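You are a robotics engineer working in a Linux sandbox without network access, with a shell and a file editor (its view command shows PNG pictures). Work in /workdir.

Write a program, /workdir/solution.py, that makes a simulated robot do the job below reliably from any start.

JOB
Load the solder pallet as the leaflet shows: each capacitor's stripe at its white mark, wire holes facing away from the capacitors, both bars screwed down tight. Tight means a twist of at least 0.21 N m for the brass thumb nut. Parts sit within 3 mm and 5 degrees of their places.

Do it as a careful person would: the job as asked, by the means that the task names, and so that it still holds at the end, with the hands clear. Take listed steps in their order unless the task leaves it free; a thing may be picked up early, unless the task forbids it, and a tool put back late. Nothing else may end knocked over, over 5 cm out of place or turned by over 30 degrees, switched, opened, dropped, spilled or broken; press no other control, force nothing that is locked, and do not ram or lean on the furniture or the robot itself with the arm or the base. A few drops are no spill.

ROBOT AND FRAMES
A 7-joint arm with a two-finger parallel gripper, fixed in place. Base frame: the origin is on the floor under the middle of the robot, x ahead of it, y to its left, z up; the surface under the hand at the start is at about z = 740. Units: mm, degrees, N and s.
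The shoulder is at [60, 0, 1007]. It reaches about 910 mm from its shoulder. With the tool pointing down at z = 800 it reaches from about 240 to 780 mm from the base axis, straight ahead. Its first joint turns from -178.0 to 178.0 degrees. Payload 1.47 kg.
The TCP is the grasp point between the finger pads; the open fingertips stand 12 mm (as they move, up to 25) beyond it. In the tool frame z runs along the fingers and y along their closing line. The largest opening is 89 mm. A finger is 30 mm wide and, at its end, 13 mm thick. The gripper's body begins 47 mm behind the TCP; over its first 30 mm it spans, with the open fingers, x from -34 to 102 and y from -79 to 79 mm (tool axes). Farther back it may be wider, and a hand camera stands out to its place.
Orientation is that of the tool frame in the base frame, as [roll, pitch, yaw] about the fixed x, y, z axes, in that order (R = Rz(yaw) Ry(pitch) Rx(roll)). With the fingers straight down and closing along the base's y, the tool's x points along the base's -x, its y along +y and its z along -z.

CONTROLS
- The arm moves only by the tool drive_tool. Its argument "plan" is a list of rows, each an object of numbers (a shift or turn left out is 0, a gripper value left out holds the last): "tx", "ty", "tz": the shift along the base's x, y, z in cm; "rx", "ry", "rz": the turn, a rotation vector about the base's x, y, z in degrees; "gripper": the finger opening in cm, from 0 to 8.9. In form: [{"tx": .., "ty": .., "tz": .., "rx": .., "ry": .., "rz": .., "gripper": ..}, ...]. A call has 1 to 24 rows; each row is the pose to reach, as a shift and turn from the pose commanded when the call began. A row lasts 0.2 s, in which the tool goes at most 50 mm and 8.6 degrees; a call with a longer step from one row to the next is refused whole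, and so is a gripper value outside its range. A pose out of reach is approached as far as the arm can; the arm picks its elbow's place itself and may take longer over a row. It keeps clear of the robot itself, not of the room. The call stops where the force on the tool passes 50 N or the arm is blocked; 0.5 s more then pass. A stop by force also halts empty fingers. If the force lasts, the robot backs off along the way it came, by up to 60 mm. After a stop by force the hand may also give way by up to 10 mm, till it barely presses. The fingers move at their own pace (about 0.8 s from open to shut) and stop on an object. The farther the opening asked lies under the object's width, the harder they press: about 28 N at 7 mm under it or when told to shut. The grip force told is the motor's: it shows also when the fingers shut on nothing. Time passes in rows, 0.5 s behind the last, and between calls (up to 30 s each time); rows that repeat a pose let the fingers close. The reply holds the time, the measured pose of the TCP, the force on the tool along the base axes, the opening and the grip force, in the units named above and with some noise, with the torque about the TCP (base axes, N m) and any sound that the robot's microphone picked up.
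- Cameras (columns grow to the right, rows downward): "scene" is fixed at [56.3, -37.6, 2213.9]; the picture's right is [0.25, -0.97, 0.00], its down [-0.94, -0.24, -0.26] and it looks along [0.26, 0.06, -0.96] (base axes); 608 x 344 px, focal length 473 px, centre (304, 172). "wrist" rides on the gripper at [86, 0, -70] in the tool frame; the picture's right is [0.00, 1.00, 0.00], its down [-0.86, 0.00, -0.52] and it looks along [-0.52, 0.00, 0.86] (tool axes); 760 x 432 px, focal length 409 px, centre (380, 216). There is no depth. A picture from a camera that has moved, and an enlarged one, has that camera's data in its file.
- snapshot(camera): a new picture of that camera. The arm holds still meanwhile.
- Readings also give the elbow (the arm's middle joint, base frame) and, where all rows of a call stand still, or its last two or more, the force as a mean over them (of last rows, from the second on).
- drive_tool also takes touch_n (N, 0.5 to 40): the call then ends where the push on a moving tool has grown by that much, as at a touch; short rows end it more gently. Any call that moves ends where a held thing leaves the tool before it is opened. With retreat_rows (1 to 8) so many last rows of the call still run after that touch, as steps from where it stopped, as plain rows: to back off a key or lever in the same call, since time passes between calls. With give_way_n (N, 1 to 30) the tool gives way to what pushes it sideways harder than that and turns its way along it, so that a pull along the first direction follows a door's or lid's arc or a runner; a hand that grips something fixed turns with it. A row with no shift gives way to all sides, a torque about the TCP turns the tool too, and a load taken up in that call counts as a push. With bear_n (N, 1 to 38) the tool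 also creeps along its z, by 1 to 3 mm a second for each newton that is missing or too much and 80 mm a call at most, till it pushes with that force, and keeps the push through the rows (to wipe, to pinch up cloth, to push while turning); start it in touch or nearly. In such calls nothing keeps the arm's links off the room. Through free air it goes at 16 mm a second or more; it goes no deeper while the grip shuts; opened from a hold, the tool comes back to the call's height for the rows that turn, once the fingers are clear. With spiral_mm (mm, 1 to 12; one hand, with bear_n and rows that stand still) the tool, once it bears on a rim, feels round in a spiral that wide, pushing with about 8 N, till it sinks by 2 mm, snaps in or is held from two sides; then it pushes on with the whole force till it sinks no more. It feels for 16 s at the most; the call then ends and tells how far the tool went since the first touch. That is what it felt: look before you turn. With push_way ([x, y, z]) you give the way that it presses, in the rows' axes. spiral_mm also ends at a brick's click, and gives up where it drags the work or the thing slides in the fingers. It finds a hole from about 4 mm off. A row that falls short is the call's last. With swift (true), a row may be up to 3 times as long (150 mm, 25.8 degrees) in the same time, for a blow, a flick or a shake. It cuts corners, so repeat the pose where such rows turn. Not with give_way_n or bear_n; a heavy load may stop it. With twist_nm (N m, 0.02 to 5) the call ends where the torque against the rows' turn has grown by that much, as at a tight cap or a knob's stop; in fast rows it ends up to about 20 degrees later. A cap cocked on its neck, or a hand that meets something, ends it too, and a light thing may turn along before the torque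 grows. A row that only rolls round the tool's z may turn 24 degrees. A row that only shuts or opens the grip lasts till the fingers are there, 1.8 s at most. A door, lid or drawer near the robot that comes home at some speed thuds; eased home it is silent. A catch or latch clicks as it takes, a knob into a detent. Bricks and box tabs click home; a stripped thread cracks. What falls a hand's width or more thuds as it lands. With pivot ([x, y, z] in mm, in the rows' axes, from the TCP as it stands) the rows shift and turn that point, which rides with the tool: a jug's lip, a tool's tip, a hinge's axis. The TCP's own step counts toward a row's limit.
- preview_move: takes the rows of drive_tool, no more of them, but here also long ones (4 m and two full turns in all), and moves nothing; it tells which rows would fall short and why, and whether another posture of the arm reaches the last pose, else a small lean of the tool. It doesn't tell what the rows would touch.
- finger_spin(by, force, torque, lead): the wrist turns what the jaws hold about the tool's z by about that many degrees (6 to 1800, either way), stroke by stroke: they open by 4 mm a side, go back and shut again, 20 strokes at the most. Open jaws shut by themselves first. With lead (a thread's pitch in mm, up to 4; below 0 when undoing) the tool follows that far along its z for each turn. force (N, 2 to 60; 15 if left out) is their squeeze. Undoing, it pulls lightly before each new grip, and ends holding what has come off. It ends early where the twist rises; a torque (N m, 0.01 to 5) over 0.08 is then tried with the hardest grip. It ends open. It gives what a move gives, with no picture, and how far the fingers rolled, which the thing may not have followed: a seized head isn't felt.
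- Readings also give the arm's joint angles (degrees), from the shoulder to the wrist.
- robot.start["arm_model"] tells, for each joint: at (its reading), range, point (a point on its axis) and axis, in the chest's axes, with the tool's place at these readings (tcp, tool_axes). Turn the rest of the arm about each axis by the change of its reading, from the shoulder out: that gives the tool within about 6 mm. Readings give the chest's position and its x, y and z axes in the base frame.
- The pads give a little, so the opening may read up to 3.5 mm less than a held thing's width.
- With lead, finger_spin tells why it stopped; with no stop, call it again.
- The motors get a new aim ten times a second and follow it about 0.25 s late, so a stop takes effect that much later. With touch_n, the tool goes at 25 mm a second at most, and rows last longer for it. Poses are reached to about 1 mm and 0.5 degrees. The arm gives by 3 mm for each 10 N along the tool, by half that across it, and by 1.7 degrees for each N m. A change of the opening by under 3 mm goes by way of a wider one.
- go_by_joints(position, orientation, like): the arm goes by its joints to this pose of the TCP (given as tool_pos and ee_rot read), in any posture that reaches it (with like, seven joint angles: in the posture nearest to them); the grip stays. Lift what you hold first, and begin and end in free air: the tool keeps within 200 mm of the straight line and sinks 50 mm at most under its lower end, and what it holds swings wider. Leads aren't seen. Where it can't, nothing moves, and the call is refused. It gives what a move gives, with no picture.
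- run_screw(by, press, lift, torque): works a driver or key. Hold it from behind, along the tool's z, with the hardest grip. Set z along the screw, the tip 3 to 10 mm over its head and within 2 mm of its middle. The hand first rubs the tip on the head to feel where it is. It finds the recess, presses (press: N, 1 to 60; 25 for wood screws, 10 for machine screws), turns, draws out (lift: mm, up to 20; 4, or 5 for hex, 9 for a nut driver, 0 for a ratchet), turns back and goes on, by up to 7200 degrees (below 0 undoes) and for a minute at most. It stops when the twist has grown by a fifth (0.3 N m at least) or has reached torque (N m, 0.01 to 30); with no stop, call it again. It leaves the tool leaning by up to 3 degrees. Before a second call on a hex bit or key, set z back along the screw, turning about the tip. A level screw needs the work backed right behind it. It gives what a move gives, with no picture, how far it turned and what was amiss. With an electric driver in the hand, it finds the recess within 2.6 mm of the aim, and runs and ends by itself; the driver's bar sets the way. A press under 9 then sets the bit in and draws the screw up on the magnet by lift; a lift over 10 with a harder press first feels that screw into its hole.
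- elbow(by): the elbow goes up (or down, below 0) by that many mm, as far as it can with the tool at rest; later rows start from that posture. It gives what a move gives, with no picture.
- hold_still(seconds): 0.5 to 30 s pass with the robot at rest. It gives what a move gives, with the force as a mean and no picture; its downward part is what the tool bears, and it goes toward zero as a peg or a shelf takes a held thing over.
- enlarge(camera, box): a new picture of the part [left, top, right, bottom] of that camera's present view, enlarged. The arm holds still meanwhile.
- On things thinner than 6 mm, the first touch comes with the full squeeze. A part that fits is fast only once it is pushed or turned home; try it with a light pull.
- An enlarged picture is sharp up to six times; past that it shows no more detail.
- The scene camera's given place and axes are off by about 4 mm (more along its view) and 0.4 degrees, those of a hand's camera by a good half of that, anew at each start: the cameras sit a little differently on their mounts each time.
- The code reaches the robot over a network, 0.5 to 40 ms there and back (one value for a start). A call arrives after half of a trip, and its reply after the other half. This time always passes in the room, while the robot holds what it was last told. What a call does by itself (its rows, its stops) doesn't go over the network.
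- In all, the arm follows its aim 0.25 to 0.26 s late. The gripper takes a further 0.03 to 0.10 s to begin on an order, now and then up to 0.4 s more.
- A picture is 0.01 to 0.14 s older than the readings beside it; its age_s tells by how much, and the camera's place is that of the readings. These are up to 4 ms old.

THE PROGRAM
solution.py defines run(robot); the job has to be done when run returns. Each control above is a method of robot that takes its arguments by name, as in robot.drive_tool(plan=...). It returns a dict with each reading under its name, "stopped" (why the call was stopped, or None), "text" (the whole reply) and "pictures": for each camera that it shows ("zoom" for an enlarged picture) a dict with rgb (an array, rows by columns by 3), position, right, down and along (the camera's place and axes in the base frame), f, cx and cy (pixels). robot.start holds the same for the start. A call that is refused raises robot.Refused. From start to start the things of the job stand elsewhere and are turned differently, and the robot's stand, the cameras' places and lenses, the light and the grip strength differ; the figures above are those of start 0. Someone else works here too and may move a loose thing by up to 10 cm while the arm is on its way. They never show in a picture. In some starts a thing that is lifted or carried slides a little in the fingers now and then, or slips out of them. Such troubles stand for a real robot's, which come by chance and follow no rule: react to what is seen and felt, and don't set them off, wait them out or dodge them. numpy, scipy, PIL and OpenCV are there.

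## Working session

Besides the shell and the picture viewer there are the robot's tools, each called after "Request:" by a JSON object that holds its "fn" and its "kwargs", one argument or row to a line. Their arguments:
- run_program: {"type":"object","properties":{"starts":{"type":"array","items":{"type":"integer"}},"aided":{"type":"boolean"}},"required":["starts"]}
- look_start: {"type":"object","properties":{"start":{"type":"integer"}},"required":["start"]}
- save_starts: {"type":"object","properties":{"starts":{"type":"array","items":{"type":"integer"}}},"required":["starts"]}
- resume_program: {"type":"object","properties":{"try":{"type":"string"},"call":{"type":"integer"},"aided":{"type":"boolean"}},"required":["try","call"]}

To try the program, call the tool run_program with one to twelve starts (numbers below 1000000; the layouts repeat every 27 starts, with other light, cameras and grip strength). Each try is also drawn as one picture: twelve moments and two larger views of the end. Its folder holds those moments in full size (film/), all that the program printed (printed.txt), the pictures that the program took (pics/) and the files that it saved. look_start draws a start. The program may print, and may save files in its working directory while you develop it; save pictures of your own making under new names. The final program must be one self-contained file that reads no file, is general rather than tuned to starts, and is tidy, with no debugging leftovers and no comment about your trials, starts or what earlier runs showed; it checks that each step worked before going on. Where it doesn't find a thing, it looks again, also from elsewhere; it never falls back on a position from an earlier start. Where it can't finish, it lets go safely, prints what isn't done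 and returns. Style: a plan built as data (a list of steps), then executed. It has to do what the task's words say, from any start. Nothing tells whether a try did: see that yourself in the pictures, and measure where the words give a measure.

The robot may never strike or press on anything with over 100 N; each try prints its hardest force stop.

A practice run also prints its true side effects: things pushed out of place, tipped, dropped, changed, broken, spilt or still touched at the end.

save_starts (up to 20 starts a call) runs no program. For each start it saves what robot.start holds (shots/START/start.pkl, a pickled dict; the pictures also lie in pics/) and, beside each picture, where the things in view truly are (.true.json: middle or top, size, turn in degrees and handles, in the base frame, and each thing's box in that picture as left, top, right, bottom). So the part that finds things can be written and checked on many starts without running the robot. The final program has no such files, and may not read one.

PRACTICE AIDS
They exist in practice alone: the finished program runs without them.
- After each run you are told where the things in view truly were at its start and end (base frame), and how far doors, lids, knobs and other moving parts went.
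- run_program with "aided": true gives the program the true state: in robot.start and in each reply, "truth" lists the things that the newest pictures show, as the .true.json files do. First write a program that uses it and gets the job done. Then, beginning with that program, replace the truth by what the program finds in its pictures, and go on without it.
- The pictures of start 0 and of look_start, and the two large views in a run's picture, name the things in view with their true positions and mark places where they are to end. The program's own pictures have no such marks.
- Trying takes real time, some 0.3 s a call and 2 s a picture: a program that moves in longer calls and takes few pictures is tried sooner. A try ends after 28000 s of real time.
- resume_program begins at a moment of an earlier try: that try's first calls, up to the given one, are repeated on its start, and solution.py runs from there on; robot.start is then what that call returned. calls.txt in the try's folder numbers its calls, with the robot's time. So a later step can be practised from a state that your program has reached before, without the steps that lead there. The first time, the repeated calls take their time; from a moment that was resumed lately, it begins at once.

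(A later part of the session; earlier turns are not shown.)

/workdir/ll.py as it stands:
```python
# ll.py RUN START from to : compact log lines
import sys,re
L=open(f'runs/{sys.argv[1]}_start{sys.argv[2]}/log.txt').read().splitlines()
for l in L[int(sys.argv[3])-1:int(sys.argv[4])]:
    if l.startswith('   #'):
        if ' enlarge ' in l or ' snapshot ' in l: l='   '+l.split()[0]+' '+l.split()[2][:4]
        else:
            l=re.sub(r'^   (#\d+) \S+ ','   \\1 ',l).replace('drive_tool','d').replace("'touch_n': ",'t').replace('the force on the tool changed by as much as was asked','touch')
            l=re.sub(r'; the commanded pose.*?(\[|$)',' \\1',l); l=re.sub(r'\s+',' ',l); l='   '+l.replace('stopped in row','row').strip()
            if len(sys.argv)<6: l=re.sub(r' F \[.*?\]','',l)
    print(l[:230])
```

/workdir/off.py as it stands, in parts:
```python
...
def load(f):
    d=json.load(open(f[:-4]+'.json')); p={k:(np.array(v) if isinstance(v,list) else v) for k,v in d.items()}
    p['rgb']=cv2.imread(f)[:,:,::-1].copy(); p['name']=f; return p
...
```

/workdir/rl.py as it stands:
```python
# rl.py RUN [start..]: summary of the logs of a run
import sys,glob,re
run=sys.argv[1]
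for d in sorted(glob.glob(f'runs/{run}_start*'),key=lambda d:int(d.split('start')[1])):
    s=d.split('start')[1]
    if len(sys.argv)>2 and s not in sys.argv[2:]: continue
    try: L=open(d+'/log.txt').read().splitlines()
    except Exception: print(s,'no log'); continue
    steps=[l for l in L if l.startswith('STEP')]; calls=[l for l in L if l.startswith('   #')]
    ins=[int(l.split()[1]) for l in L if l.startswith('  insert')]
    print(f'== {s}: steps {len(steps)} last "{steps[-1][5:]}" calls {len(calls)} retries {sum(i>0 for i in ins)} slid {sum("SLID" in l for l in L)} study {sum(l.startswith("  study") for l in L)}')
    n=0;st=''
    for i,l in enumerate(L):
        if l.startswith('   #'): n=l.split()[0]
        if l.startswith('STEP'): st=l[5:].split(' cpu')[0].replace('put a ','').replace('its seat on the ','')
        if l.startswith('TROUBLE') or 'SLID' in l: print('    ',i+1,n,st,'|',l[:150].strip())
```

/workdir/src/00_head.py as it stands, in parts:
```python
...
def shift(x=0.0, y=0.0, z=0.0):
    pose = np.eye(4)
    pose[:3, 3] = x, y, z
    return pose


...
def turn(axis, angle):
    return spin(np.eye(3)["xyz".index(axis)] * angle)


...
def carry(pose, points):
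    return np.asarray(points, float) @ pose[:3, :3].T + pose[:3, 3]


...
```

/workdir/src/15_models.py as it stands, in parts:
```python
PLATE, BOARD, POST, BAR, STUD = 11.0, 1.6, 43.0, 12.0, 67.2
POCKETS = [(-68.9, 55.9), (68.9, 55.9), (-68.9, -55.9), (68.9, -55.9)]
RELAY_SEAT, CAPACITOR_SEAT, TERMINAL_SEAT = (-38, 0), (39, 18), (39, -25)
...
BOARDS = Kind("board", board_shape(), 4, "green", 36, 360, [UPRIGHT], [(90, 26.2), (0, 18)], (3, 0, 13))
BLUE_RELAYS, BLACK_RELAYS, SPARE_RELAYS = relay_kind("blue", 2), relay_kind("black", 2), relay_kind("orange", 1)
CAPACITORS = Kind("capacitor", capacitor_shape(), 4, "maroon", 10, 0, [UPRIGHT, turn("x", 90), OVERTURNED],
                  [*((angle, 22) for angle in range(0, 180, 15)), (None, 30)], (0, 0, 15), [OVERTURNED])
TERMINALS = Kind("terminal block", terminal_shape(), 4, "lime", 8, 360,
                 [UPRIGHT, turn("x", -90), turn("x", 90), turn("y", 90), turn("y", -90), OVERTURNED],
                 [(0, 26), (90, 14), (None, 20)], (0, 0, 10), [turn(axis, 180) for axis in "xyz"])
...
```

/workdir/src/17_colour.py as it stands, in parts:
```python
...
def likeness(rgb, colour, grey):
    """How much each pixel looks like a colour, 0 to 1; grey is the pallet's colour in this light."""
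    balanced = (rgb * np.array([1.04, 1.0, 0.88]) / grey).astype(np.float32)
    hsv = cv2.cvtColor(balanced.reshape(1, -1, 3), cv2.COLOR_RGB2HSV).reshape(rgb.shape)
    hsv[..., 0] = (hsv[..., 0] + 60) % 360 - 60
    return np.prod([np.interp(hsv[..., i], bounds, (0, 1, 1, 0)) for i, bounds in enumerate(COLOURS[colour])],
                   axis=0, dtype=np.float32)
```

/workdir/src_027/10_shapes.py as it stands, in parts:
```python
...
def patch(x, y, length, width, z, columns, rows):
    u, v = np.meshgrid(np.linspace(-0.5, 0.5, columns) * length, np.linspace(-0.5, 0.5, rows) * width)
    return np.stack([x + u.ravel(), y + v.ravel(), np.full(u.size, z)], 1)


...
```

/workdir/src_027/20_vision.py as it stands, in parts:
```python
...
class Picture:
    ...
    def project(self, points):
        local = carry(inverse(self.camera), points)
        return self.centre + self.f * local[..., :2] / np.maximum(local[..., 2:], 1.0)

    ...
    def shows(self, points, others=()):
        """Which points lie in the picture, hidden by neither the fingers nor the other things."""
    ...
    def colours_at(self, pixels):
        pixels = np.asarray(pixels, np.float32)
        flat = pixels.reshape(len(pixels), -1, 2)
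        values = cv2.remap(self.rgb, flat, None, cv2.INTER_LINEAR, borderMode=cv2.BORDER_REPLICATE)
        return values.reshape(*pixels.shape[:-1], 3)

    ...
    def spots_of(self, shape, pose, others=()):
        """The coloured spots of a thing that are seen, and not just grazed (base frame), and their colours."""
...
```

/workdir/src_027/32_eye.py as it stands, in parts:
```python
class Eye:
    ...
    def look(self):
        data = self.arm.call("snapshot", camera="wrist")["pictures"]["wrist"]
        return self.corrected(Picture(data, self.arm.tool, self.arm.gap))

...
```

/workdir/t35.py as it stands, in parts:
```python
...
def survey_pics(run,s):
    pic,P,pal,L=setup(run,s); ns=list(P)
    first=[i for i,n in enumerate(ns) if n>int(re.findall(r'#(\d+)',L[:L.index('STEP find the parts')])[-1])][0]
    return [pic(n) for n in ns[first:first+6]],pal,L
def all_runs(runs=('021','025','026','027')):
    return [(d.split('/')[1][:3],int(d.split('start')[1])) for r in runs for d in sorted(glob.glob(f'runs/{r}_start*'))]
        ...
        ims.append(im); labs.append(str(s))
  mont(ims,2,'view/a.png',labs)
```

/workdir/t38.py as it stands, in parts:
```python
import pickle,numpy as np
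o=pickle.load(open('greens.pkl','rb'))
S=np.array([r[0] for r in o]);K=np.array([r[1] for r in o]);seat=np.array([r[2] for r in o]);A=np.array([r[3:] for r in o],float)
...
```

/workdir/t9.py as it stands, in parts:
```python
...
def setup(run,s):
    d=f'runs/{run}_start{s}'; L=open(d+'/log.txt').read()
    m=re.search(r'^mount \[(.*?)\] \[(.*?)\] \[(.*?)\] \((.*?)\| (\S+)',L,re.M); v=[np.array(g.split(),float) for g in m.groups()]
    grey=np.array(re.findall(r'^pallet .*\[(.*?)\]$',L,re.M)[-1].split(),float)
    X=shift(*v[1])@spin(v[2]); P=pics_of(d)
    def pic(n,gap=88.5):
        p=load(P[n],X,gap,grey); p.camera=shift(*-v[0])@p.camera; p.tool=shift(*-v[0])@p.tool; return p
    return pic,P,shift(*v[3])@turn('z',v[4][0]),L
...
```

```bash
cd /workdir && python rl.py 028 179 | cut -c1-200 | head -40; grep -n "STEP put a terminal" runs/028_start179/log.txt
```

```text
== 179: steps 15 last "put a terminal block on the far left board cpu 65.00" calls 856 retries 0 slid 1 study 31
     146 #89 board on the near left pocket | TROUBLE the arm was stopped in row 21: the held thing left the tool; the commanded pose is now the measured one
     240 #151 blue relay on the far left board | TROUBLE the arm was stopped in row 7: the held thing left the tool; the commanded pose is now the measured one
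     384 #243 black relay on the near right board | TROUBLE the arm was stopped in row 8: the held thing left the tool; the commanded pose is now the measured one
     417 #266 black relay on the near right board | SLID
     670 #426 terminal block on the far left board | TROUBLE the arm was stopped in row 15: the held thing left the tool; the commanded pose is now the measured one
     690 #440 terminal block on the far left board | TROUBLE the terminal block is not where it was seen
     715 #453 terminal block on the far left board | TROUBLE the terminal block is not where it was seen
     741 #467 terminal block on the far left board | TROUBLE the terminal block is not where it was seen
     762 #482 terminal block on the far left board | TROUBLE the terminal block is not where it was seen
     788 #497 terminal block on the far left board | TROUBLE the terminal block is not where it was seen
     812 #511 terminal block on the far left board | TROUBLE the terminal block is not where it was seen
     841 #527 terminal block on the far left board | TROUBLE the terminal block is not where it was seen
     866 #540 terminal block on the far left board | TROUBLE the terminal block is not where it was seen
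     893 #554 terminal block on the far left board | TROUBLE the terminal block is not where it was seen
     922 #570 terminal block on the far left board | TROUBLE the terminal block is not where it was seen
     950 #586 terminal block on the far left board | TROUBLE the terminal block is not where it was seen
     972 #600 terminal block on the far left board | TROUBLE the terminal block is not where it was seen
     999 #615 terminal block on the far left board | TROUBLE the terminal block is not where it was seen
     1030 #633 terminal block on the far left board | TROUBLE the terminal block is not where it was seen
     1058 #647 terminal block on the far left board | TROUBLE the terminal block is not where it was seen
     1090 #665 terminal block on the far left board | TROUBLE the terminal block is not where it was seen
     1117 #679 terminal block on the far left board | TROUBLE the terminal block is not where it was seen
     1147 #695 terminal block on the far left board | TROUBLE the terminal block is not where it was seen
     1172 #708 terminal block on the far left board | TROUBLE the terminal block is not where it was seen
     1198 #721 terminal block on the far left board | TROUBLE the terminal block is not where it was seen
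     1227 #737 terminal block on the far left board | TROUBLE the terminal block is not where it was seen
     1248 #752 terminal block on the far left board | TROUBLE the terminal block is not where it was seen
     1268 #766 terminal block on the far left board | TROUBLE the terminal block is not where it was seen
     1294 #779 terminal block on the far left board | TROUBLE the terminal block is not where it was seen
     1318 #795 terminal block on the far left board | TROUBLE the terminal block is not where it was seen
     1347 #810 terminal block on the far left board | TROUBLE the terminal block is not where it was seen
     1375 #825 terminal block on the far left board | TROUBLE the terminal block is not where it was seen
     1401 #839 terminal block on the far left board | TROUBLE the terminal block is not where it was seen
     1430 #855 terminal block on the far left board | TROUBLE the terminal block is not where it was seen
651:STEP put a terminal block on the far left board cpu 65.00
```

```bash
cd /workdir && export OMP_NUM_THREADS=1 && python ll.py 028 179 651 745 | cut -c1-210; sed -n 670p runs/028_start179/log.txt; sed -n 669p runs/028_start179/log.txt; ls runs/028_start179/pics | wc -l
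```

```text
STEP put a terminal block on the far left board cpu 65.00
  move 8.98 26 (223.1 44.7 771.8 | 174.5 lean 20.0) -> (383.0 -354.0 771.8 | 30.0 lean 20.0)
   #414 preview_move 4 (338.0 -141.5 849.3 | 74.9 lean 0.2) gap 29.70 F None q [0] every row is in reach
   #415 preview_move 3 (338.0 -141.5 849.3 | 74.9 lean 0.2) gap 29.70 F None q [0] every row is in reach
   #416 d 19 (244.4 41.6 844.6 | 174.6 lean 19.8) gap 59.50 q [ -2 -30 11 164 10 66 -174]
   #417 enla
  examine terminal block 0.81 (215.1 45.3 740.0 | -95.1 lean 0.0) free 0.02 (214.9 45.4 741.4 | -95.0 lean 0.3) rival 0.63
  sits the far left board [-192.89   44.8   -12.6 ] [-0.    0.   -5.06]
  move 8.47 26 (223.0 44.6 771.8 | 174.9 lean 20.0) -> (383.0 -354.0 771.8 | 30.0 lean 20.0)
   #418 preview_move 2 (244.4 41.6 844.6 | 174.6 lean 19.8) gap 59.50 F None q [0] every row is in reach
   #419 preview_move 5 (244.4 41.6 844.6 | 174.6 lean 19.8) gap 59.50 F None q [0] every row is in reach
   #420 d 8 (224.0 46.4 793.0 | 174.7 lean 20.2) gap 33.50 q [ 0 -24 12 171 12 53 -174]
   #421 d 3 (222.7 44.6 792.1 | 174.7 lean 20.2) gap 33.50 q [ 0 -24 11 171 12 53 -174]
   #422 d 6 {t6} (222.7 42.9 771.4 | 174.7 lean 20.2) gap 33.50 q [ 0 -19 12 172 12 47 -175]
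   #423 d 2 (222.4 42.9 771.3 | 174.7 lean 20.3) gap 26.00 q [ 0 -19 12 172 12 47 -175]
   #424 enla
  in hand 0.89 [ 0.17  0.26 -0.04] [-0.   -0.   -0.23]
   #425 d 3 (222.1 42.7 780.0 | 174.7 lean 20.3) gap 26.00 q [ 0 -21 11 172 12 49 -175]
   #426 d 24 (295.9 -139.2 854.1 | 109.4 lean 6.5) gap 17.70 q [ -26 -25 -7 160 0 50 -142] row 15: the held thing left the tool ['heard: thud, thud']
TROUBLE the arm was stopped in row 15: the held thing left the tool; the commanded pose is now the measured one
  seek terminal block 4 [259.74 -56.78 854.1 ]
   #427 d 24 (331.3 -59.1 947.6 | -44.7 lean 25.4) gap 88.90 q [-37 -58 40 161 12 58 32]
   #428 d 7 (338.9 -45.0 965.7 | -75.7 lean 31.2) gap 88.90 q [-35 -59 43 159 8 59 67]
   #429 snap
   #430 elbow 0 {'by': 300} (338.7 -45.0 966.2 | -75.7 lean 31.2) gap 88.90 q [-13 -47 23 159 -16 61 87]
   #431 d 23 (321.1 -107.2 964.6 | 43.9 lean 31.2) gap 88.90 q [ 17 -72 -54 158 -27 65 -51]
   #432 snap
  follow True 0.83 [ 0.05 -0.04] 0.07
  blob terminal block [455. -89.] 0.46 (442.2 -83.2 763.9 | -135.2 lean 90.0)
   #433 elbow 0 {'by': 300} (321.2 -107.2 965.2 | 43.9 lean 31.1) gap 88.90 q [-27 -45 -16 158 22 63 -93]
   #434 d 10 (458.6 -82.7 856.1 | 46.9 lean 0.1) gap 60.40 q [-21 -2 10 140 0 43 -59]
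   #435 enla
  examine terminal block 0.27 (443.9 -81.8 763.9 | 160.4 lean 90.0) free 0.02 (444.0 -81.6 763.6 | -117.1 lean 90.9) rival 0.24
   #436 d 17 (437.4 -84.3 855.3 | 136.5 lean 0.1) gap 89.00 q [ -17 -6 4 143 0 42 -150]
   #437 enla
   #438 d 24 (454.6 -98.3 855.1 | -28.3 lean 0.2) gap 89.00 q [-22 -2 8 139 1 43 14]
   #439 d 5 (456.2 -98.8 856.3 | -43.3 lean 0.2) gap 89.00 q [-22 -2 8 139 0 43 29]
   #440 enla
  study terminal block 0.23 (457.8 -76.7 757.9 | -170.0 lean 90.0) free 0.29 (459.8 -76.0 760.6 | 163.5 lean 64.0)
TROUBLE the terminal block is not where it was seen
   #441 d 11 (436.7 -55.9 964.5 | -73.0 lean 31.4) gap 89.00 q [-28 -26 32 145 -22 51 88]
   #442 snap
   #443 elbow 0 {'by': 300} (436.8 -55.9 964.4 | -73.0 lean 31.4) gap 89.00 q [-20 -24 25 145 -26 52 92]
   #444 d 23 (422.8 -118.6 964.9 | 46.5 lean 30.9) gap 89.00 q [ 24 -36 -52 145 2 48 -72]
   #445 snap
  follow True 0.84 [0.12 0.24] 0.07
  blob terminal block [344. -92.] 0.34 (336.5 -93.3 770.9 | -91.0 lean 0.0)
  blob terminal block [438.  18.] 0.31 (433.1 24.5 770.9 | -178.2 lean 0.0)
  blob terminal block [345.  24.] 0.36 (329.8 15.1 763.9 | 160.0 lean 90.0)
  blob terminal block [349. -91.] 0.33 (353.1 -84.7 763.9 | -116.5 lean 90.0)
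  blob terminal block [ 301. -154.] 0.33 (297.0 -146.3 751.0 | 91.8 lean 0.0)
  blob terminal block [426. -86.] 0.39 (414.6 -86.9 763.9 | -176.8 lean 90.0)
  blob terminal block [353.  43.] 0.32 (347.0 51.6 751.0 | -0.8 lean 0.0)
  blob terminal block [ 467. -152.] 0.32 (472.3 -144.2 751.0 | -91.3 lean 0.0)
   #446 elbow 0 {'by': 300} (422.8 -118.8 965.2 | 46.5 lean 30.9) gap 89.00 q [-15 -22 -17 144 30 54 -94]
   #447 d 10 (432.7 -79.5 855.9 | 46.5 lean 0.2) gap 59.90 q [-15 -7 3 145 0 42 -59]
   #448 enla
  examine terminal block 0.17 (437.8 -96.7 763.9 | 158.4 lean 90.0) free -0.02 (438.1 -95.9 764.0 | 79.0 lean 90.1) rival 0.15
   #449 d 17 (434.8 -94.6 856.7 | -43.2 lean 0.0) gap 88.70 q [-21 -6 7 144 1 42 28]
   #450 enla
   #451 d 24 (416.4 -80.7 856.4 | 121.5 lean 0.1) gap 88.70 q [ -6 -10 -6 148 -2 42 -133]
   #452 d 5 (414.9 -79.1 856.1 | 136.1 lean 0.1) gap 88.70 q [ -5 -10 -8 148 -2 42 -147]
   #453 enla
  study terminal block 0.26 (447.0 -93.8 770.9 | -0.2 lean 0.0) free 0.31 (396.3 -72.5 809.4 | 117.3 lean 103.0)
TROUBLE the terminal block is not where it was seen
   #454 d 24 (413.7 -58.1 937.9 | -20.3 lean 23.6) gap 88.70 q [-34 -30 35 150 -8 48 26]
   #455 d 10 (414.3 -50.9 965.3 | -72.9 lean 31.3) gap 88.70 q [-45 -41 49 149 0 50 71]
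   #456 snap
   #457 elbow 0 {'by': 300} (414.3 -51.1 966.2 | -73.0 lean 31.3) gap 88.70 q [-18 -29 24 148 -24 54 90]
   #458 d 23 (399.7 -114.2 963.9 | 46.4 lean 31.3) gap 88.70 q [ 24 -46 -54 149 -8 50 -65]
   #459 snap
  follow True 0.82 [0.02 0.25] 0.07
  blob terminal block [343. -92.] 0.42 (347.4 -100.4 763.9 | 80.6 lean 90.0)
  blob terminal block [327. -88.] 0.41 (324.2 -94.8 763.9 | 157.5 lean 90.0)
  blob terminal block [427.  20.] 0.30 (432.6 10.1 751.0 | -147.0 lean 0.0)
  blob terminal block [464.  50.] 0.27 (468.6 54.5 751.0 | -88.8 lean 0.0)
  blob terminal block [465. -86.] 0.33 (466.2 -108.5 763.9 | -75.6 lean 90.0)
  blob terminal block [344.  24.] 0.30 (334.9 14.5 763.9 | 48.1 lean 90.0)
  blob terminal block [463.  50.] 0.25 (464.4 59.3 763.9 | -131.8 lean 90.0)
  blob terminal block [463. -88.] 0.36 (467.7 -70.9 763.9 | -111.6 lean 90.0)
   #460 elbow 0 {'by': 300} (399.6 -113.9 964.0 | 46.4 lean 31.3) gap 88.70 q [-14 -28 -20 148 27 54 -93]
   #461 d 10 (356.3 -80.6 856.2 | 42.9 lean 0.2) gap 60.20 q [-19 -22 4 158 2 44 -60]
   #462 enla
  examine terminal block 0.24 (338.0 -83.6 763.9 | -50.7 lean 90.0) free 0.02 (338.2 -83.5 764.0 | 28.6 lean 88.5) rival 0.24
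   #463 d 17 (338.3 -82.5 856.3 | 132.3 lean 0.1) gap 88.70 q [ -5 -26 -12 161 -8 45 -143]
   #464 enla
   #465 d 24 (355.1 -98.1 856.1 | -32.6 lean 0.1) gap 88.70 q [-34 -22 16 158 8 44 8]
   #466 d 5 (356.9 -100.7 855.5 | -47.5 lean 0.1) gap 88.70 q [-36 -21 18 157 10 44 22]
   #467 enla
  study terminal block 0.21 (337.1 -84.2 763.9 | -54.6 lean 90.0) free 0.26 (329.9 -90.6 764.4 | 164.3 lean 108.7)
TROUBLE the terminal block is not where it was seen
   #468 d 11 (339.7 -52.0 965.9 | -77.4 lean 31.2) gap 88.70 q [-36 -57 43 158 6 59 69]
   #469 snap
   #470 elbow 0 {'by': 300} (339.7 -52.5 966.4 | -77.3 lean 31.2) gap 88.70 q [ -7 -44 17 158 -22 63 93]
   #471 d 23 (320.6 -115.7 964.8 | 42.5 lean 31.0) gap 88.70 q [ 20 -77 -56 157 -32 68 -46]
TROUBLE the arm was stopped in row 15: the held thing left the tool; the commanded pose is now the measured one
   #426 700.60 drive_tool 24  (295.9 -139.2 854.1 | 109.4 lean 6.5) gap 17.70 F [0.7, -1.3, -0.3] q [ -26  -25   -7  160    0   50 -142] stopped in row 15: the held thing left the tool; the commanded pose is now the measured one ['heard: thud, thud'] 
496
```

```bash
cd /workdir && export OMP_NUM_THREADS=1 && cat t34.py; for r in 021 025 026 027 028; do python t34.py $r; done 2>&1 | cut -c1-190
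```

```text
# drops: where lost and where found
import sys,glob,re,numpy as np
for run in sys.argv[1:]:
  for d in sorted(glob.glob(f'runs/{run}_start*')):
    try: L=open(d+'/log.txt').read().splitlines()
    except Exception: continue
    step=''
    for i,l in enumerate(L):
        if l.startswith('STEP'): step=l[11:].split(' on ')[0]
        if l.startswith('   #') and 'left the tool' in l:
            p=re.search(r'\((\S+) (\S+) (\S+) \| (\S+) lean (\S+)\)',l); p=np.array([float(x) for x in p.groups()])
            f=None
            for m in L[i+1:i+120]:
                if m.startswith('STEP'): break
                if m.startswith('  blob '+step):
                    q=re.search(r'\] (\S+) \((\S+) (\S+) (\S+) \| (\S+) lean (\S+)\)',m)
                    if q and float(q[1])>.25: f=np.array([float(x) for x in q.groups()]); break
            print(d[5:].replace('_start','/'),l.split()[0],step[:12].ljust(12),p[:3].round(),'lean',round(180-p[4]) if p[4]>90 else round(p[4]),'->',None if f is None else (f[1:4].round(),'lean',round(f[5]),'d',round(np.hypot(*(f[1:3]-p[:2])))))
021/104 #109 board        [ 429. -299.  864.] lean 0 -> (array([ 447., -387.,  740.]), 'lean', 0, 'd', 90)
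021/111 #155 blue relay   [ 507. -168.  858.] lean 13 -> (array([ 505., -122.,  740.]), 'lean', 0, 'd', 46)
021/111 #310 capacitor    [517. 187. 864.] lean 8 -> (array([497., 230., 751.]), 'lean', 90, 'd', 47)
021/112 #576 bar          [ 591. -244.  835.] lean 0 -> (array([ 630., -336.,  740.]), 'lean', 0, 'd', 100)
021/130 #38 board        [ 550. -220.  859.] lean 0 -> (array([ 544., -271.,  740.]), 'lean', 0, 'd', 51)
021/130 #274 black relay  [473. 352. 858.] lean 0 -> (array([496., 534., 740.]), 'lean', 0, 'd', 184)
021/130 #469 capacitor    [ 477. -282.  815.] lean 60 -> None
021/61 #453 terminal blo [507. 273. 858.] lean 0 -> (array([539., 268., 752.]), 'lean', 0, 'd', 32)
021/61 #632 thumb nut    [575. -98. 857.] lean 0 -> (array([644., -96., 740.]), 'lean', 0, 'd', 69)
021/61 #1304 the parts be [ 401. -340.  823.] lean 0 -> None
021/61 #2203 the parts be [ 399. -340.  828.] lean 0 -> None
025/103 #34 board        [584.  38. 811.] lean 0 -> (array([578.,  -0., 751.]), 'lean', 0, 'd', 38)
025/103 #151 blue relay   [736. 282. 863.] lean 19 -> (array([764., 343., 740.]), 'lean', 0, 'd', 67)
025/103 #339 capacitor    [562.  97. 861.] lean 0 -> (array([539., 257., 782.]), 'lean', 0, 'd', 162)
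025/103 #587 terminal blo [450. 173. 858.] lean 0 -> (array([451., 132., 747.]), 'lean', 90, 'd', 41)
025/109 #204 black relay  [495. 113. 859.] lean 0 -> (array([518., 148., 740.]), 'lean', 0, 'd', 42)
025/109 #389 capacitor    [ 527. -316.  790.] lean 19 -> (array([ 523., -323.,  751.]), 'lean', 90, 'd', 8)
025/115 #319 capacitor    [471. 157. 860.] lean 0 -> (array([500., 215., 752.]), 'lean', 0, 'd', 65)
025/119 #62 board        [ 485. -104.  804.] lean 0 -> (array([482., -98., 751.]), 'lean', 0, 'd', 6)
025/120 #79 board        [ 459. -160.  861.] lean 0 -> (array([ 479., -282.,  740.]), 'lean', 0, 'd', 123)
025/120 #430 terminal blo [581. 217. 855.] lean 0 -> (array([634., 166., 760.]), 'lean', 0, 'd', 73)
025/121 #138 blue relay   [406. 322. 861.] lean 0 -> (array([361., 349., 740.]), 'lean', 0, 'd', 53)
025/121 #206 blue relay   [ 498. -256.  861.] lean 0 -> (array([ 490., -294.,  740.]), 'lean', 0, 'd', 39)
025/121 #546 thumb nut    [ 635. -134.  855.] lean 0 -> (array([ 650., -131.,  754.]), 'lean', 90, 'd', 15)
025/123 #233 black relay  [762. 366. 894.] lean 28 -> (array([780., 393., 740.]), 'lean', 0, 'd', 32)
025/123 #274 black relay  [497.  -4. 861.] lean 0 -> (array([517., -83., 740.]), 'lean', 0, 'd', 81)
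025/123 #617 bar          [595.   8. 851.] lean 0 -> (array([ 619., -107.,  740.]), 'lean', 0, 'd', 118)
025/61 #399 terminal blo [354.  90. 828.] lean 0 -> (array([388., 129., 765.]), 'lean', 90, 'd', 52)
025/61 #500 terminal blo [ 387. -252.  830.] lean 0 -> (array([ 418., -302.,  753.]), 'lean', 90, 'd', 58)
025/91 #34 board        [451. -40. 863.] lean 0 -> (array([ 447., -125.,  740.]), 'lean', 0, 'd', 85)
025/91 #90 board        [371. 186. 806.] lean 0 -> (array([375., 182., 751.]), 'lean', 0, 'd', 5)
025/91 #151 blue relay   [599. 132. 862.] lean 0 -> (array([628., 252., 740.]), 'lean', 0, 'd', 124)
025/91 #232 black relay  [459.  13. 860.] lean 0 -> (array([ 533., -123.,  740.]), 'lean', 0, 'd', 154)
025/91 #269 black relay  [539. 523. 858.] lean 9 -> (array([522., 575., 740.]), 'lean', 0, 'd', 55)
026/124 #158 blue relay   [556. 113. 861.] lean 10 -> (array([575., 237., 752.]), 'lean', 0, 'd', 126)
026/124 #218 blue relay   [ 449. -208.  832.] lean 0 -> (array([ 437., -239.,  740.]), 'lean', 0, 'd', 33)
026/126 #355 terminal blo [549. -86. 858.] lean 5 -> (array([617., -15., 747.]), 'lean', 90, 'd', 98)
026/126 #413 terminal blo [422.  -2. 830.] lean 0 -> (array([ 460., -105.,  740.]), 'lean', 0, 'd', 111)
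026/126 #580 bar          [646. -72. 852.] lean 0 -> (array([ 672., -134.,  740.]), 'lean', 0, 'd', 67)
026/127 #262 black relay  [ 509. -120.  831.] lean 0 -> (array([ 491., -172.,  740.]), 'lean', 0, 'd', 55)
026/127 #404 capacitor    [559. 254. 863.] lean 0 -> (array([537., 296., 763.]), 'lean', 90, 'd', 48)
026/127 #653 bar          [ 537. -260.  816.] lean 20 -> (array([ 627., -279.,  740.]), 'lean', 0, 'd', 91)
026/128 #121 blue relay   [596. 345. 835.] lean 0 -> (array([615., 342., 752.]), 'lean', 0, 'd', 20)
026/129 #99 board        [421. -99. 806.] lean 0 -> (array([ 415., -157.,  751.]), 'lean', 0, 'd', 58)
026/129 #469 bar          [ 668. -222.  852.] lean 0 -> (array([ 700., -270.,  740.]), 'lean', 0, 'd', 58)
026/132 #84 board        [ 720. -221.  864.] lean 16 -> (array([ 808., -260.,  740.]), 'lean', 0, 'd', 96)
026/132 #121 board        [ 477. -134.  860.] lean 0 -> (array([ 483., -172.,  740.]), 'lean', 0, 'd', 38)
026/132 #150 board        [ 450. -391.  861.] lean 0 -> (array([ 448., -440.,  740.]), 'lean', 0, 'd', 48)
026/132 #484 terminal blo [396. -38. 800.] lean 0 -> (array([381., -37., 751.]), 'lean', 0, 'd', 15)
026/132 #642 thumb nut    [636. 139. 831.] lean 0 -> (array([667., 144., 740.]), 'lean', 0, 'd', 32)
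026/138 #56 board        [ 393. -194.  862.] lean 0 -> (array([ 375., -218.,  740.]), 'lean', 0, 'd', 30)
027/140 #607 thumb nut    [ 592. -305.  828.] lean 4 -> (array([ 680., -311.,  740.]), 'lean', 0, 'd', 88)
027/158 #82 board        [ 340. -265.  859.] lean 0 -> (array([ 330., -363.,  740.]), 'lean', 0, 'd', 98)
027/158 #336 capacitor    [461.  19. 862.] lean 0 -> (array([376., 181., 751.]), 'lean', 90, 'd', 184)
027/158 #479 capacitor    [393. -98. 833.] lean 0 -> (array([ 410., -180.,  770.]), 'lean', 0, 'd', 84)
027/158 #588 terminal blo [374. -28. 834.] lean 1 -> (array([583., 157., 740.]), 'lean', 0, 'd', 279)
027/158 #1299 terminal blo [ 430. -192.  830.] lean 0 -> (array([ 442., -283.,  753.]), 'lean', 90, 'd', 92)
027/158 #1413 terminal blo [ 460. -287.  857.] lean 26 -> (array([ 456., -272.,  740.]), 'lean', 0, 'd', 16)
027/160 #86 board        [373. 136. 805.] lean 0 -> (array([373., 139., 751.]), 'lean', 0, 'd', 4)
027/160 #150 blue relay   [692. 383. 864.] lean 19 -> (array([693., 447., 740.]), 'lean', 0, 'd', 64)
027/160 #235 blue relay   [455. -91. 832.] lean 0 -> (array([ 437., -132.,  740.]), 'lean', 0, 'd', 45)
027/160 #549 terminal blo [ 452. -190.  858.] lean 0 -> (array([ 466., -155.,  740.]), 'lean', 0, 'd', 37)
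027/160 #634 bar          [ 577. -162.  832.] lean 0 -> (array([ 624., -226.,  740.]), 'lean', 0, 'd', 80)
027/163 #54 board        [ 541. -372.  860.] lean 0 -> (array([ 552., -412.,  740.]), 'lean', 0, 'd', 41)
027/163 #112 board        [ 507. -315.  857.] lean 0 -> (array([ 498., -349.,  740.]), 'lean', 0, 'd', 35)
027/163 #152 board        [ 420. -477.  860.] lean 0 -> (array([ 410., -516.,  740.]), 'lean', 0, 'd', 40)
027/163 #187 blue relay   [520. 150. 863.] lean 0 -> (array([519., 207., 777.]), 'lean', 90, 'd', 57)
027/163 #510 terminal blo [649.  30. 829.] lean 0 -> (array([700.,  42., 740.]), 'lean', 0, 'd', 53)
027/163 #678 bar          [ 627. -282.  850.] lean 0 -> (array([ 632., -321.,  740.]), 'lean', 0, 'd', 39)
027/165 #65 board        [ 399. -188.  861.] lean 0 -> (array([ 375., -220.,  740.]), 'lean', 0, 'd', 40)
028/158 #66 board        [ 455. -190.  860.] lean 0 -> (array([ 448., -243.,  740.]), 'lean', 0, 'd', 53)
028/158 #148 blue relay   [443. 234. 861.] lean 0 -> (array([411., 334., 752.]), 'lean', 0, 'd', 105)
028/158 #169 blue relay   [419. 274. 865.] lean 14 -> (array([441., 326., 752.]), 'lean', 0, 'd', 56)
028/158 #234 blue relay   [ 452. -275.  798.] lean 0 -> (array([ 451., -280.,  740.]), 'lean', 0, 'd', 4)
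028/158 #429 capacitor    [459. -15. 860.] lean 0 -> (array([571.,  95., 770.]), 'lean', 0, 'd', 157)
028/167 #593 thumb nut    [ 513. -309.  827.] lean 9 -> (array([ 579., -255.,  740.]), 'lean', 0, 'd', 85)
028/179 #89 board        [319.   2. 860.] lean 0 -> (array([ 312., -115.,  751.]), 'lean', 0, 'd', 117)
028/179 #151 blue relay   [497. 303. 835.] lean 0 -> (array([500., 328., 752.]), 'lean', 0, 'd', 25)
028/179 #243 black relay  [553. -32. 861.] lean 0 -> (array([598., -34., 740.]), 'lean', 0, 'd', 45)
028/179 #426 terminal blo [ 296. -139.  854.] lean 6 -> (array([442., -83., 764.]), 'lean', 90, 'd', 157)
028/184 #220 black relay  [ 520. -253.  863.] lean 0 -> (array([ 527., -279.,  740.]), 'lean', 0, 'd', 27)
028/184 #275 black relay  [ 503. -202.  860.] lean 0 -> (array([ 506., -225.,  740.]), 'lean', 0, 'd', 23)
028/184 #351 capacitor    [567. 167. 862.] lean 0 -> (array([605., 258., 763.]), 'lean', 90, 'd', 98)
028/184 #484 terminal blo [ 539. -251.  819.] lean 10 -> (array([ 525., -253.,  740.]), 'lean', 0, 'd', 15)
028/185 #406 terminal blo [412. 110. 857.] lean 0 -> (array([384., 222., 752.]), 'lean', 0, 'd', 115)
028/185 #575 thumb nut    [569.  89. 832.] lean 0 -> (array([612., -28., 740.]), 'lean', 0, 'd', 124)
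```

```bash
cd /workdir && export OMP_NUM_THREADS=1 OPENBLAS_NUM_THREADS=1 && cat > t42.py <<'E'
# HSV of lime-like board pixels (far views) against terminals' spots
from t35 import *
import pickle
def hsv(p,c): return cv2.cvtColor((c*np.array([1.04,1,.88])/p.grey).astype(np.float32)[None],cv2.COLOR_RGB2HSV)[0]
B=[];T=[]
for run,s in all_runs(('025','026','027','028')):
    pic,P,pal,L=setup(run,s); n=0; step=''; cnt=0
    boards=[pal@shift(x,y,PLATE) for x,y in POCKETS]
    loads=[(k.shape,b@shift(*seat,BOARD)) for b in boards for k,seat in ((BLUE_RELAYS,RELAY_SEAT),(CAPACITORS,CAPACITOR_SEAT),(TERMINALS,TERMINAL_SEAT))]+[(BOARDS.shape,b) for b in boards]
    for l in L.splitlines():
        if l.startswith('STEP'): step=l
        if l.startswith('   #') and ' snapshot ' in l and ('capacitor' in step or 'relay' in step or 'terminal' in step):
            n=int(l.split()[0][1:]); gap=float(l.split('gap ')[1].split()[0])
            if gap>80 and n in P and cnt<6:
                p=pic(n,gap); cnt+=1
                pts=np.vstack([carry(b,patch(0,0,116,76,BOARD,40,26)) for b in boards]); pts=pts[p.shows(pts+[0,0,1],loads)]
                if len(pts): 
                    c=p.colours_at(p.project(pts)); k=likeness(c,'lime',p.grey)>.5
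                    if k.any(): B.append(hsv(p,c[k]))
    ps,pal,L=survey_pics(run,s)
    for m in re.finditer(r'blob terminal block \[.*?\] (\S+) \((.*?)\| (\S+) lean 0.0\)',L[:L.index('FOUND')]):
        if float(m[1])>.6:
            pose=shift(*map(float,m[2].split()))@turn('z',float(m[3]))
            for p in ps:
                pts,cols=p.spots_of(TERMINALS.shape,pose); pts=pts[cols=='lime']
                if len(pts): T.append(hsv(p,p.colours_at(p.project(pts))))
B=np.vstack(B);T=np.vstack(T)
o=pickle.load(open('greens.pkl','rb')); C=np.array([r[6:] for r in o if r[1][0]=='t'])
pickle.dump((B,T,C),open('limes.pkl','wb'))
ims=[]
for A in (B,T,C):
  row=[]
  for (i,ri),(j,rj) in (((1,(0,.8)),(2,(0,3))),((0,(90,150)),(1,(0,.8))),((0,(90,150)),(2,(0,3)))):
    h=np.histogram2d(A[:,j],A[:,i],60,(rj,ri))[0][::-1]; h=(255*np.sqrt(h/h.max())).astype(np.uint8); row.append(cv2.copyMakeBorder(cv2.resize(h,(300,300),interpolation=0),1,1,1,1,0,value=255))
  ims.append(np.hstack(row))
cv2.imwrite('view/a.png',np.vstack(ims)); print(len(B),len(T),len(C))
E
python t42.py
```

```text
9120 4592 9124
```

View /workdir/view/a.png

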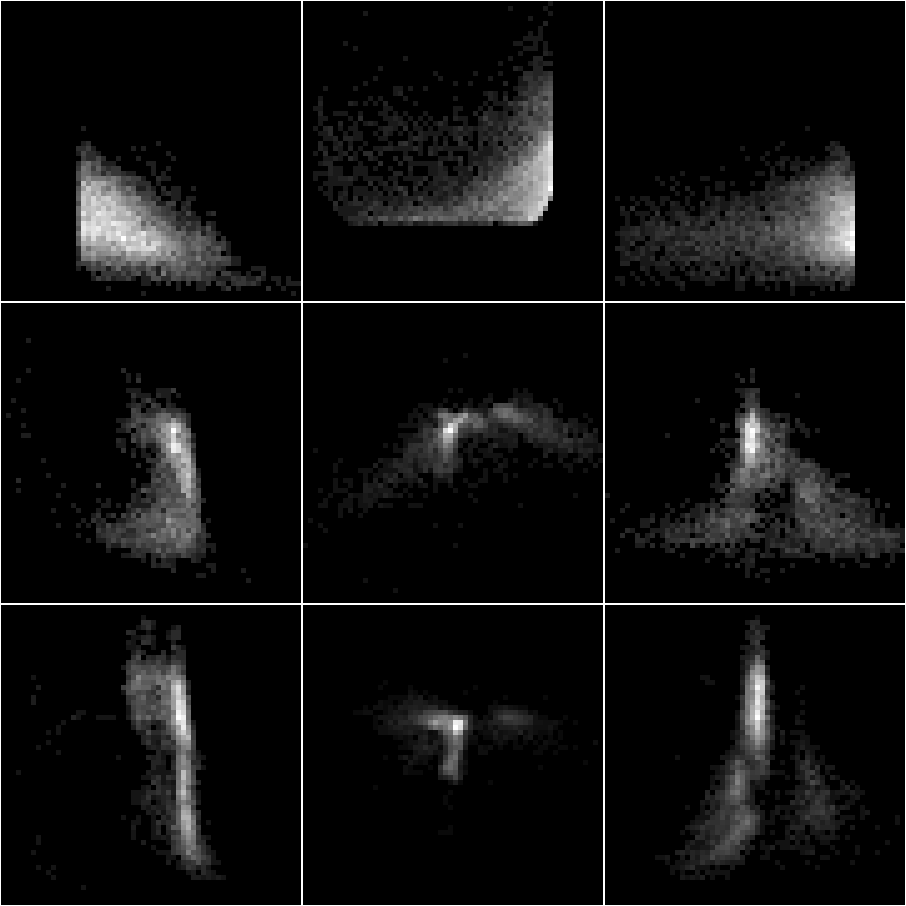

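```bash
cd /workdir && cat > t43.py <<'E'
import pickle,numpy as np
B,T,C=pickle.load(open('limes.pkl','rb'))
def lk(A,*b): return np.prod([np.interp(A[:,i],x,(0,1,1,0)) for i,x in enumerate(b)],0)
ANY=(-9,-8,98,99)
for hb in ((85,100,136,144),(95,108,135,142)):
  for sb in ((.12,.3,2,3),(.25,.36,2,3),(.28,.38,2,3),(.3,.4,.58,.68),(.33,.43,.58,.68)):
    for vb in (ANY,(0.9,1.3,98,99)):
      print(hb,sb,vb[:2],' '.join('%.2f'%lk(A,hb,sb,vb).mean() for A in (B,T,C,T[T[:,2]>1.3],C[C[:,2]>1.3])))
E
python t43.py; grep -h "blob terminal.*lean 90" runs/02[1567]_*/log.txt runs/028_start1{58,84,85,77}/log.txt | sort -k6 | awk '{print $(NF-8),$(NF-7),$(NF-6),$(NF-5),$(NF-4)}' | head -40
```

```text
(85, 100, 136, 144) (0.12, 0.3, 2, 3) (-9, -8) 0.77 0.93 0.99 1.00 1.00
(85, 100, 136, 144) (0.12, 0.3, 2, 3) (0.9, 1.3) 0.07 0.62 0.77 1.00 1.00
(85, 100, 136, 144) (0.25, 0.36, 2, 3) (-9, -8) 0.46 0.92 0.99 0.99 0.99
(85, 100, 136, 144) (0.25, 0.36, 2, 3) (0.9, 1.3) 0.02 0.61 0.77 0.99 0.99
(85, 100, 136, 144) (0.28, 0.38, 2, 3) (-9, -8) 0.37 0.90 0.98 0.98 0.98
(85, 100, 136, 144) (0.28, 0.38, 2, 3) (0.9, 1.3) 0.01 0.61 0.75 0.98 0.98
(85, 100, 136, 144) (0.3, 0.4, 0.58, 0.68) (-9, -8) 0.30 0.88 0.96 0.97 0.95
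(85, 100, 136, 144) (0.3, 0.4, 0.58, 0.68) (0.9, 1.3) 0.01 0.60 0.74 0.97 0.95
(85, 100, 136, 144) (0.33, 0.43, 0.58, 0.68) (-9, -8) 0.22 0.84 0.92 0.93 0.89
(85, 100, 136, 144) (0.33, 0.43, 0.58, 0.68) (0.9, 1.3) 0.00 0.58 0.69 0.93 0.89
(95, 108, 135, 142) (0.12, 0.3, 2, 3) (-9, -8) 0.68 0.91 0.99 1.00 1.00
(95, 108, 135, 142) (0.12, 0.3, 2, 3) (0.9, 1.3) 0.06 0.62 0.77 1.00 1.00
(95, 108, 135, 142) (0.25, 0.36, 2, 3) (-9, -8) 0.39 0.90 0.99 0.99 0.99
(95, 108, 135, 142) (0.25, 0.36, 2, 3) (0.9, 1.3) 0.02 0.61 0.77 0.99 0.99
(95, 108, 135, 142) (0.28, 0.38, 2, 3) (-9, -8) 0.31 0.88 0.98 0.98 0.98
(95, 108, 135, 142) (0.28, 0.38, 2, 3) (0.9, 1.3) 0.01 0.61 0.75 0.98 0.98
(95, 108, 135, 142) (0.3, 0.4, 0.58, 0.68) (-9, -8) 0.25 0.87 0.96 0.97 0.95
(95, 108, 135, 142) (0.3, 0.4, 0.58, 0.68) (0.9, 1.3) 0.01 0.60 0.73 0.97 0.95
(95, 108, 135, 142) (0.33, 0.43, 0.58, 0.68) (-9, -8) 0.18 0.82 0.91 0.93 0.89
(95, 108, 135, 142) (0.33, 0.43, 0.58, 0.68) (0.9, 1.3) 0.00 0.58 0.69 0.93 0.89
-281.] 0.53 (442.4 -283.3 752.9
-301.] 0.76 (417.7 -302.1 752.9
-319.] 0.50 (322.4 -313.7 746.9
57.] 0.48 (482.6 49.8 763.9
284.] 0.50 (422.5 272.7 746.9
65.] 0.51 (440.7 59.5 763.9
92.] 0.61 (397.9 74.9 763.9
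130.] 0.64 (388.4 128.7 764.9
-14.] 0.64 (413.5 -31.7 763.9
139.] 0.66 (451.2 132.1 746.9
-24.] 0.76 (616.6 -14.6 746.9
```

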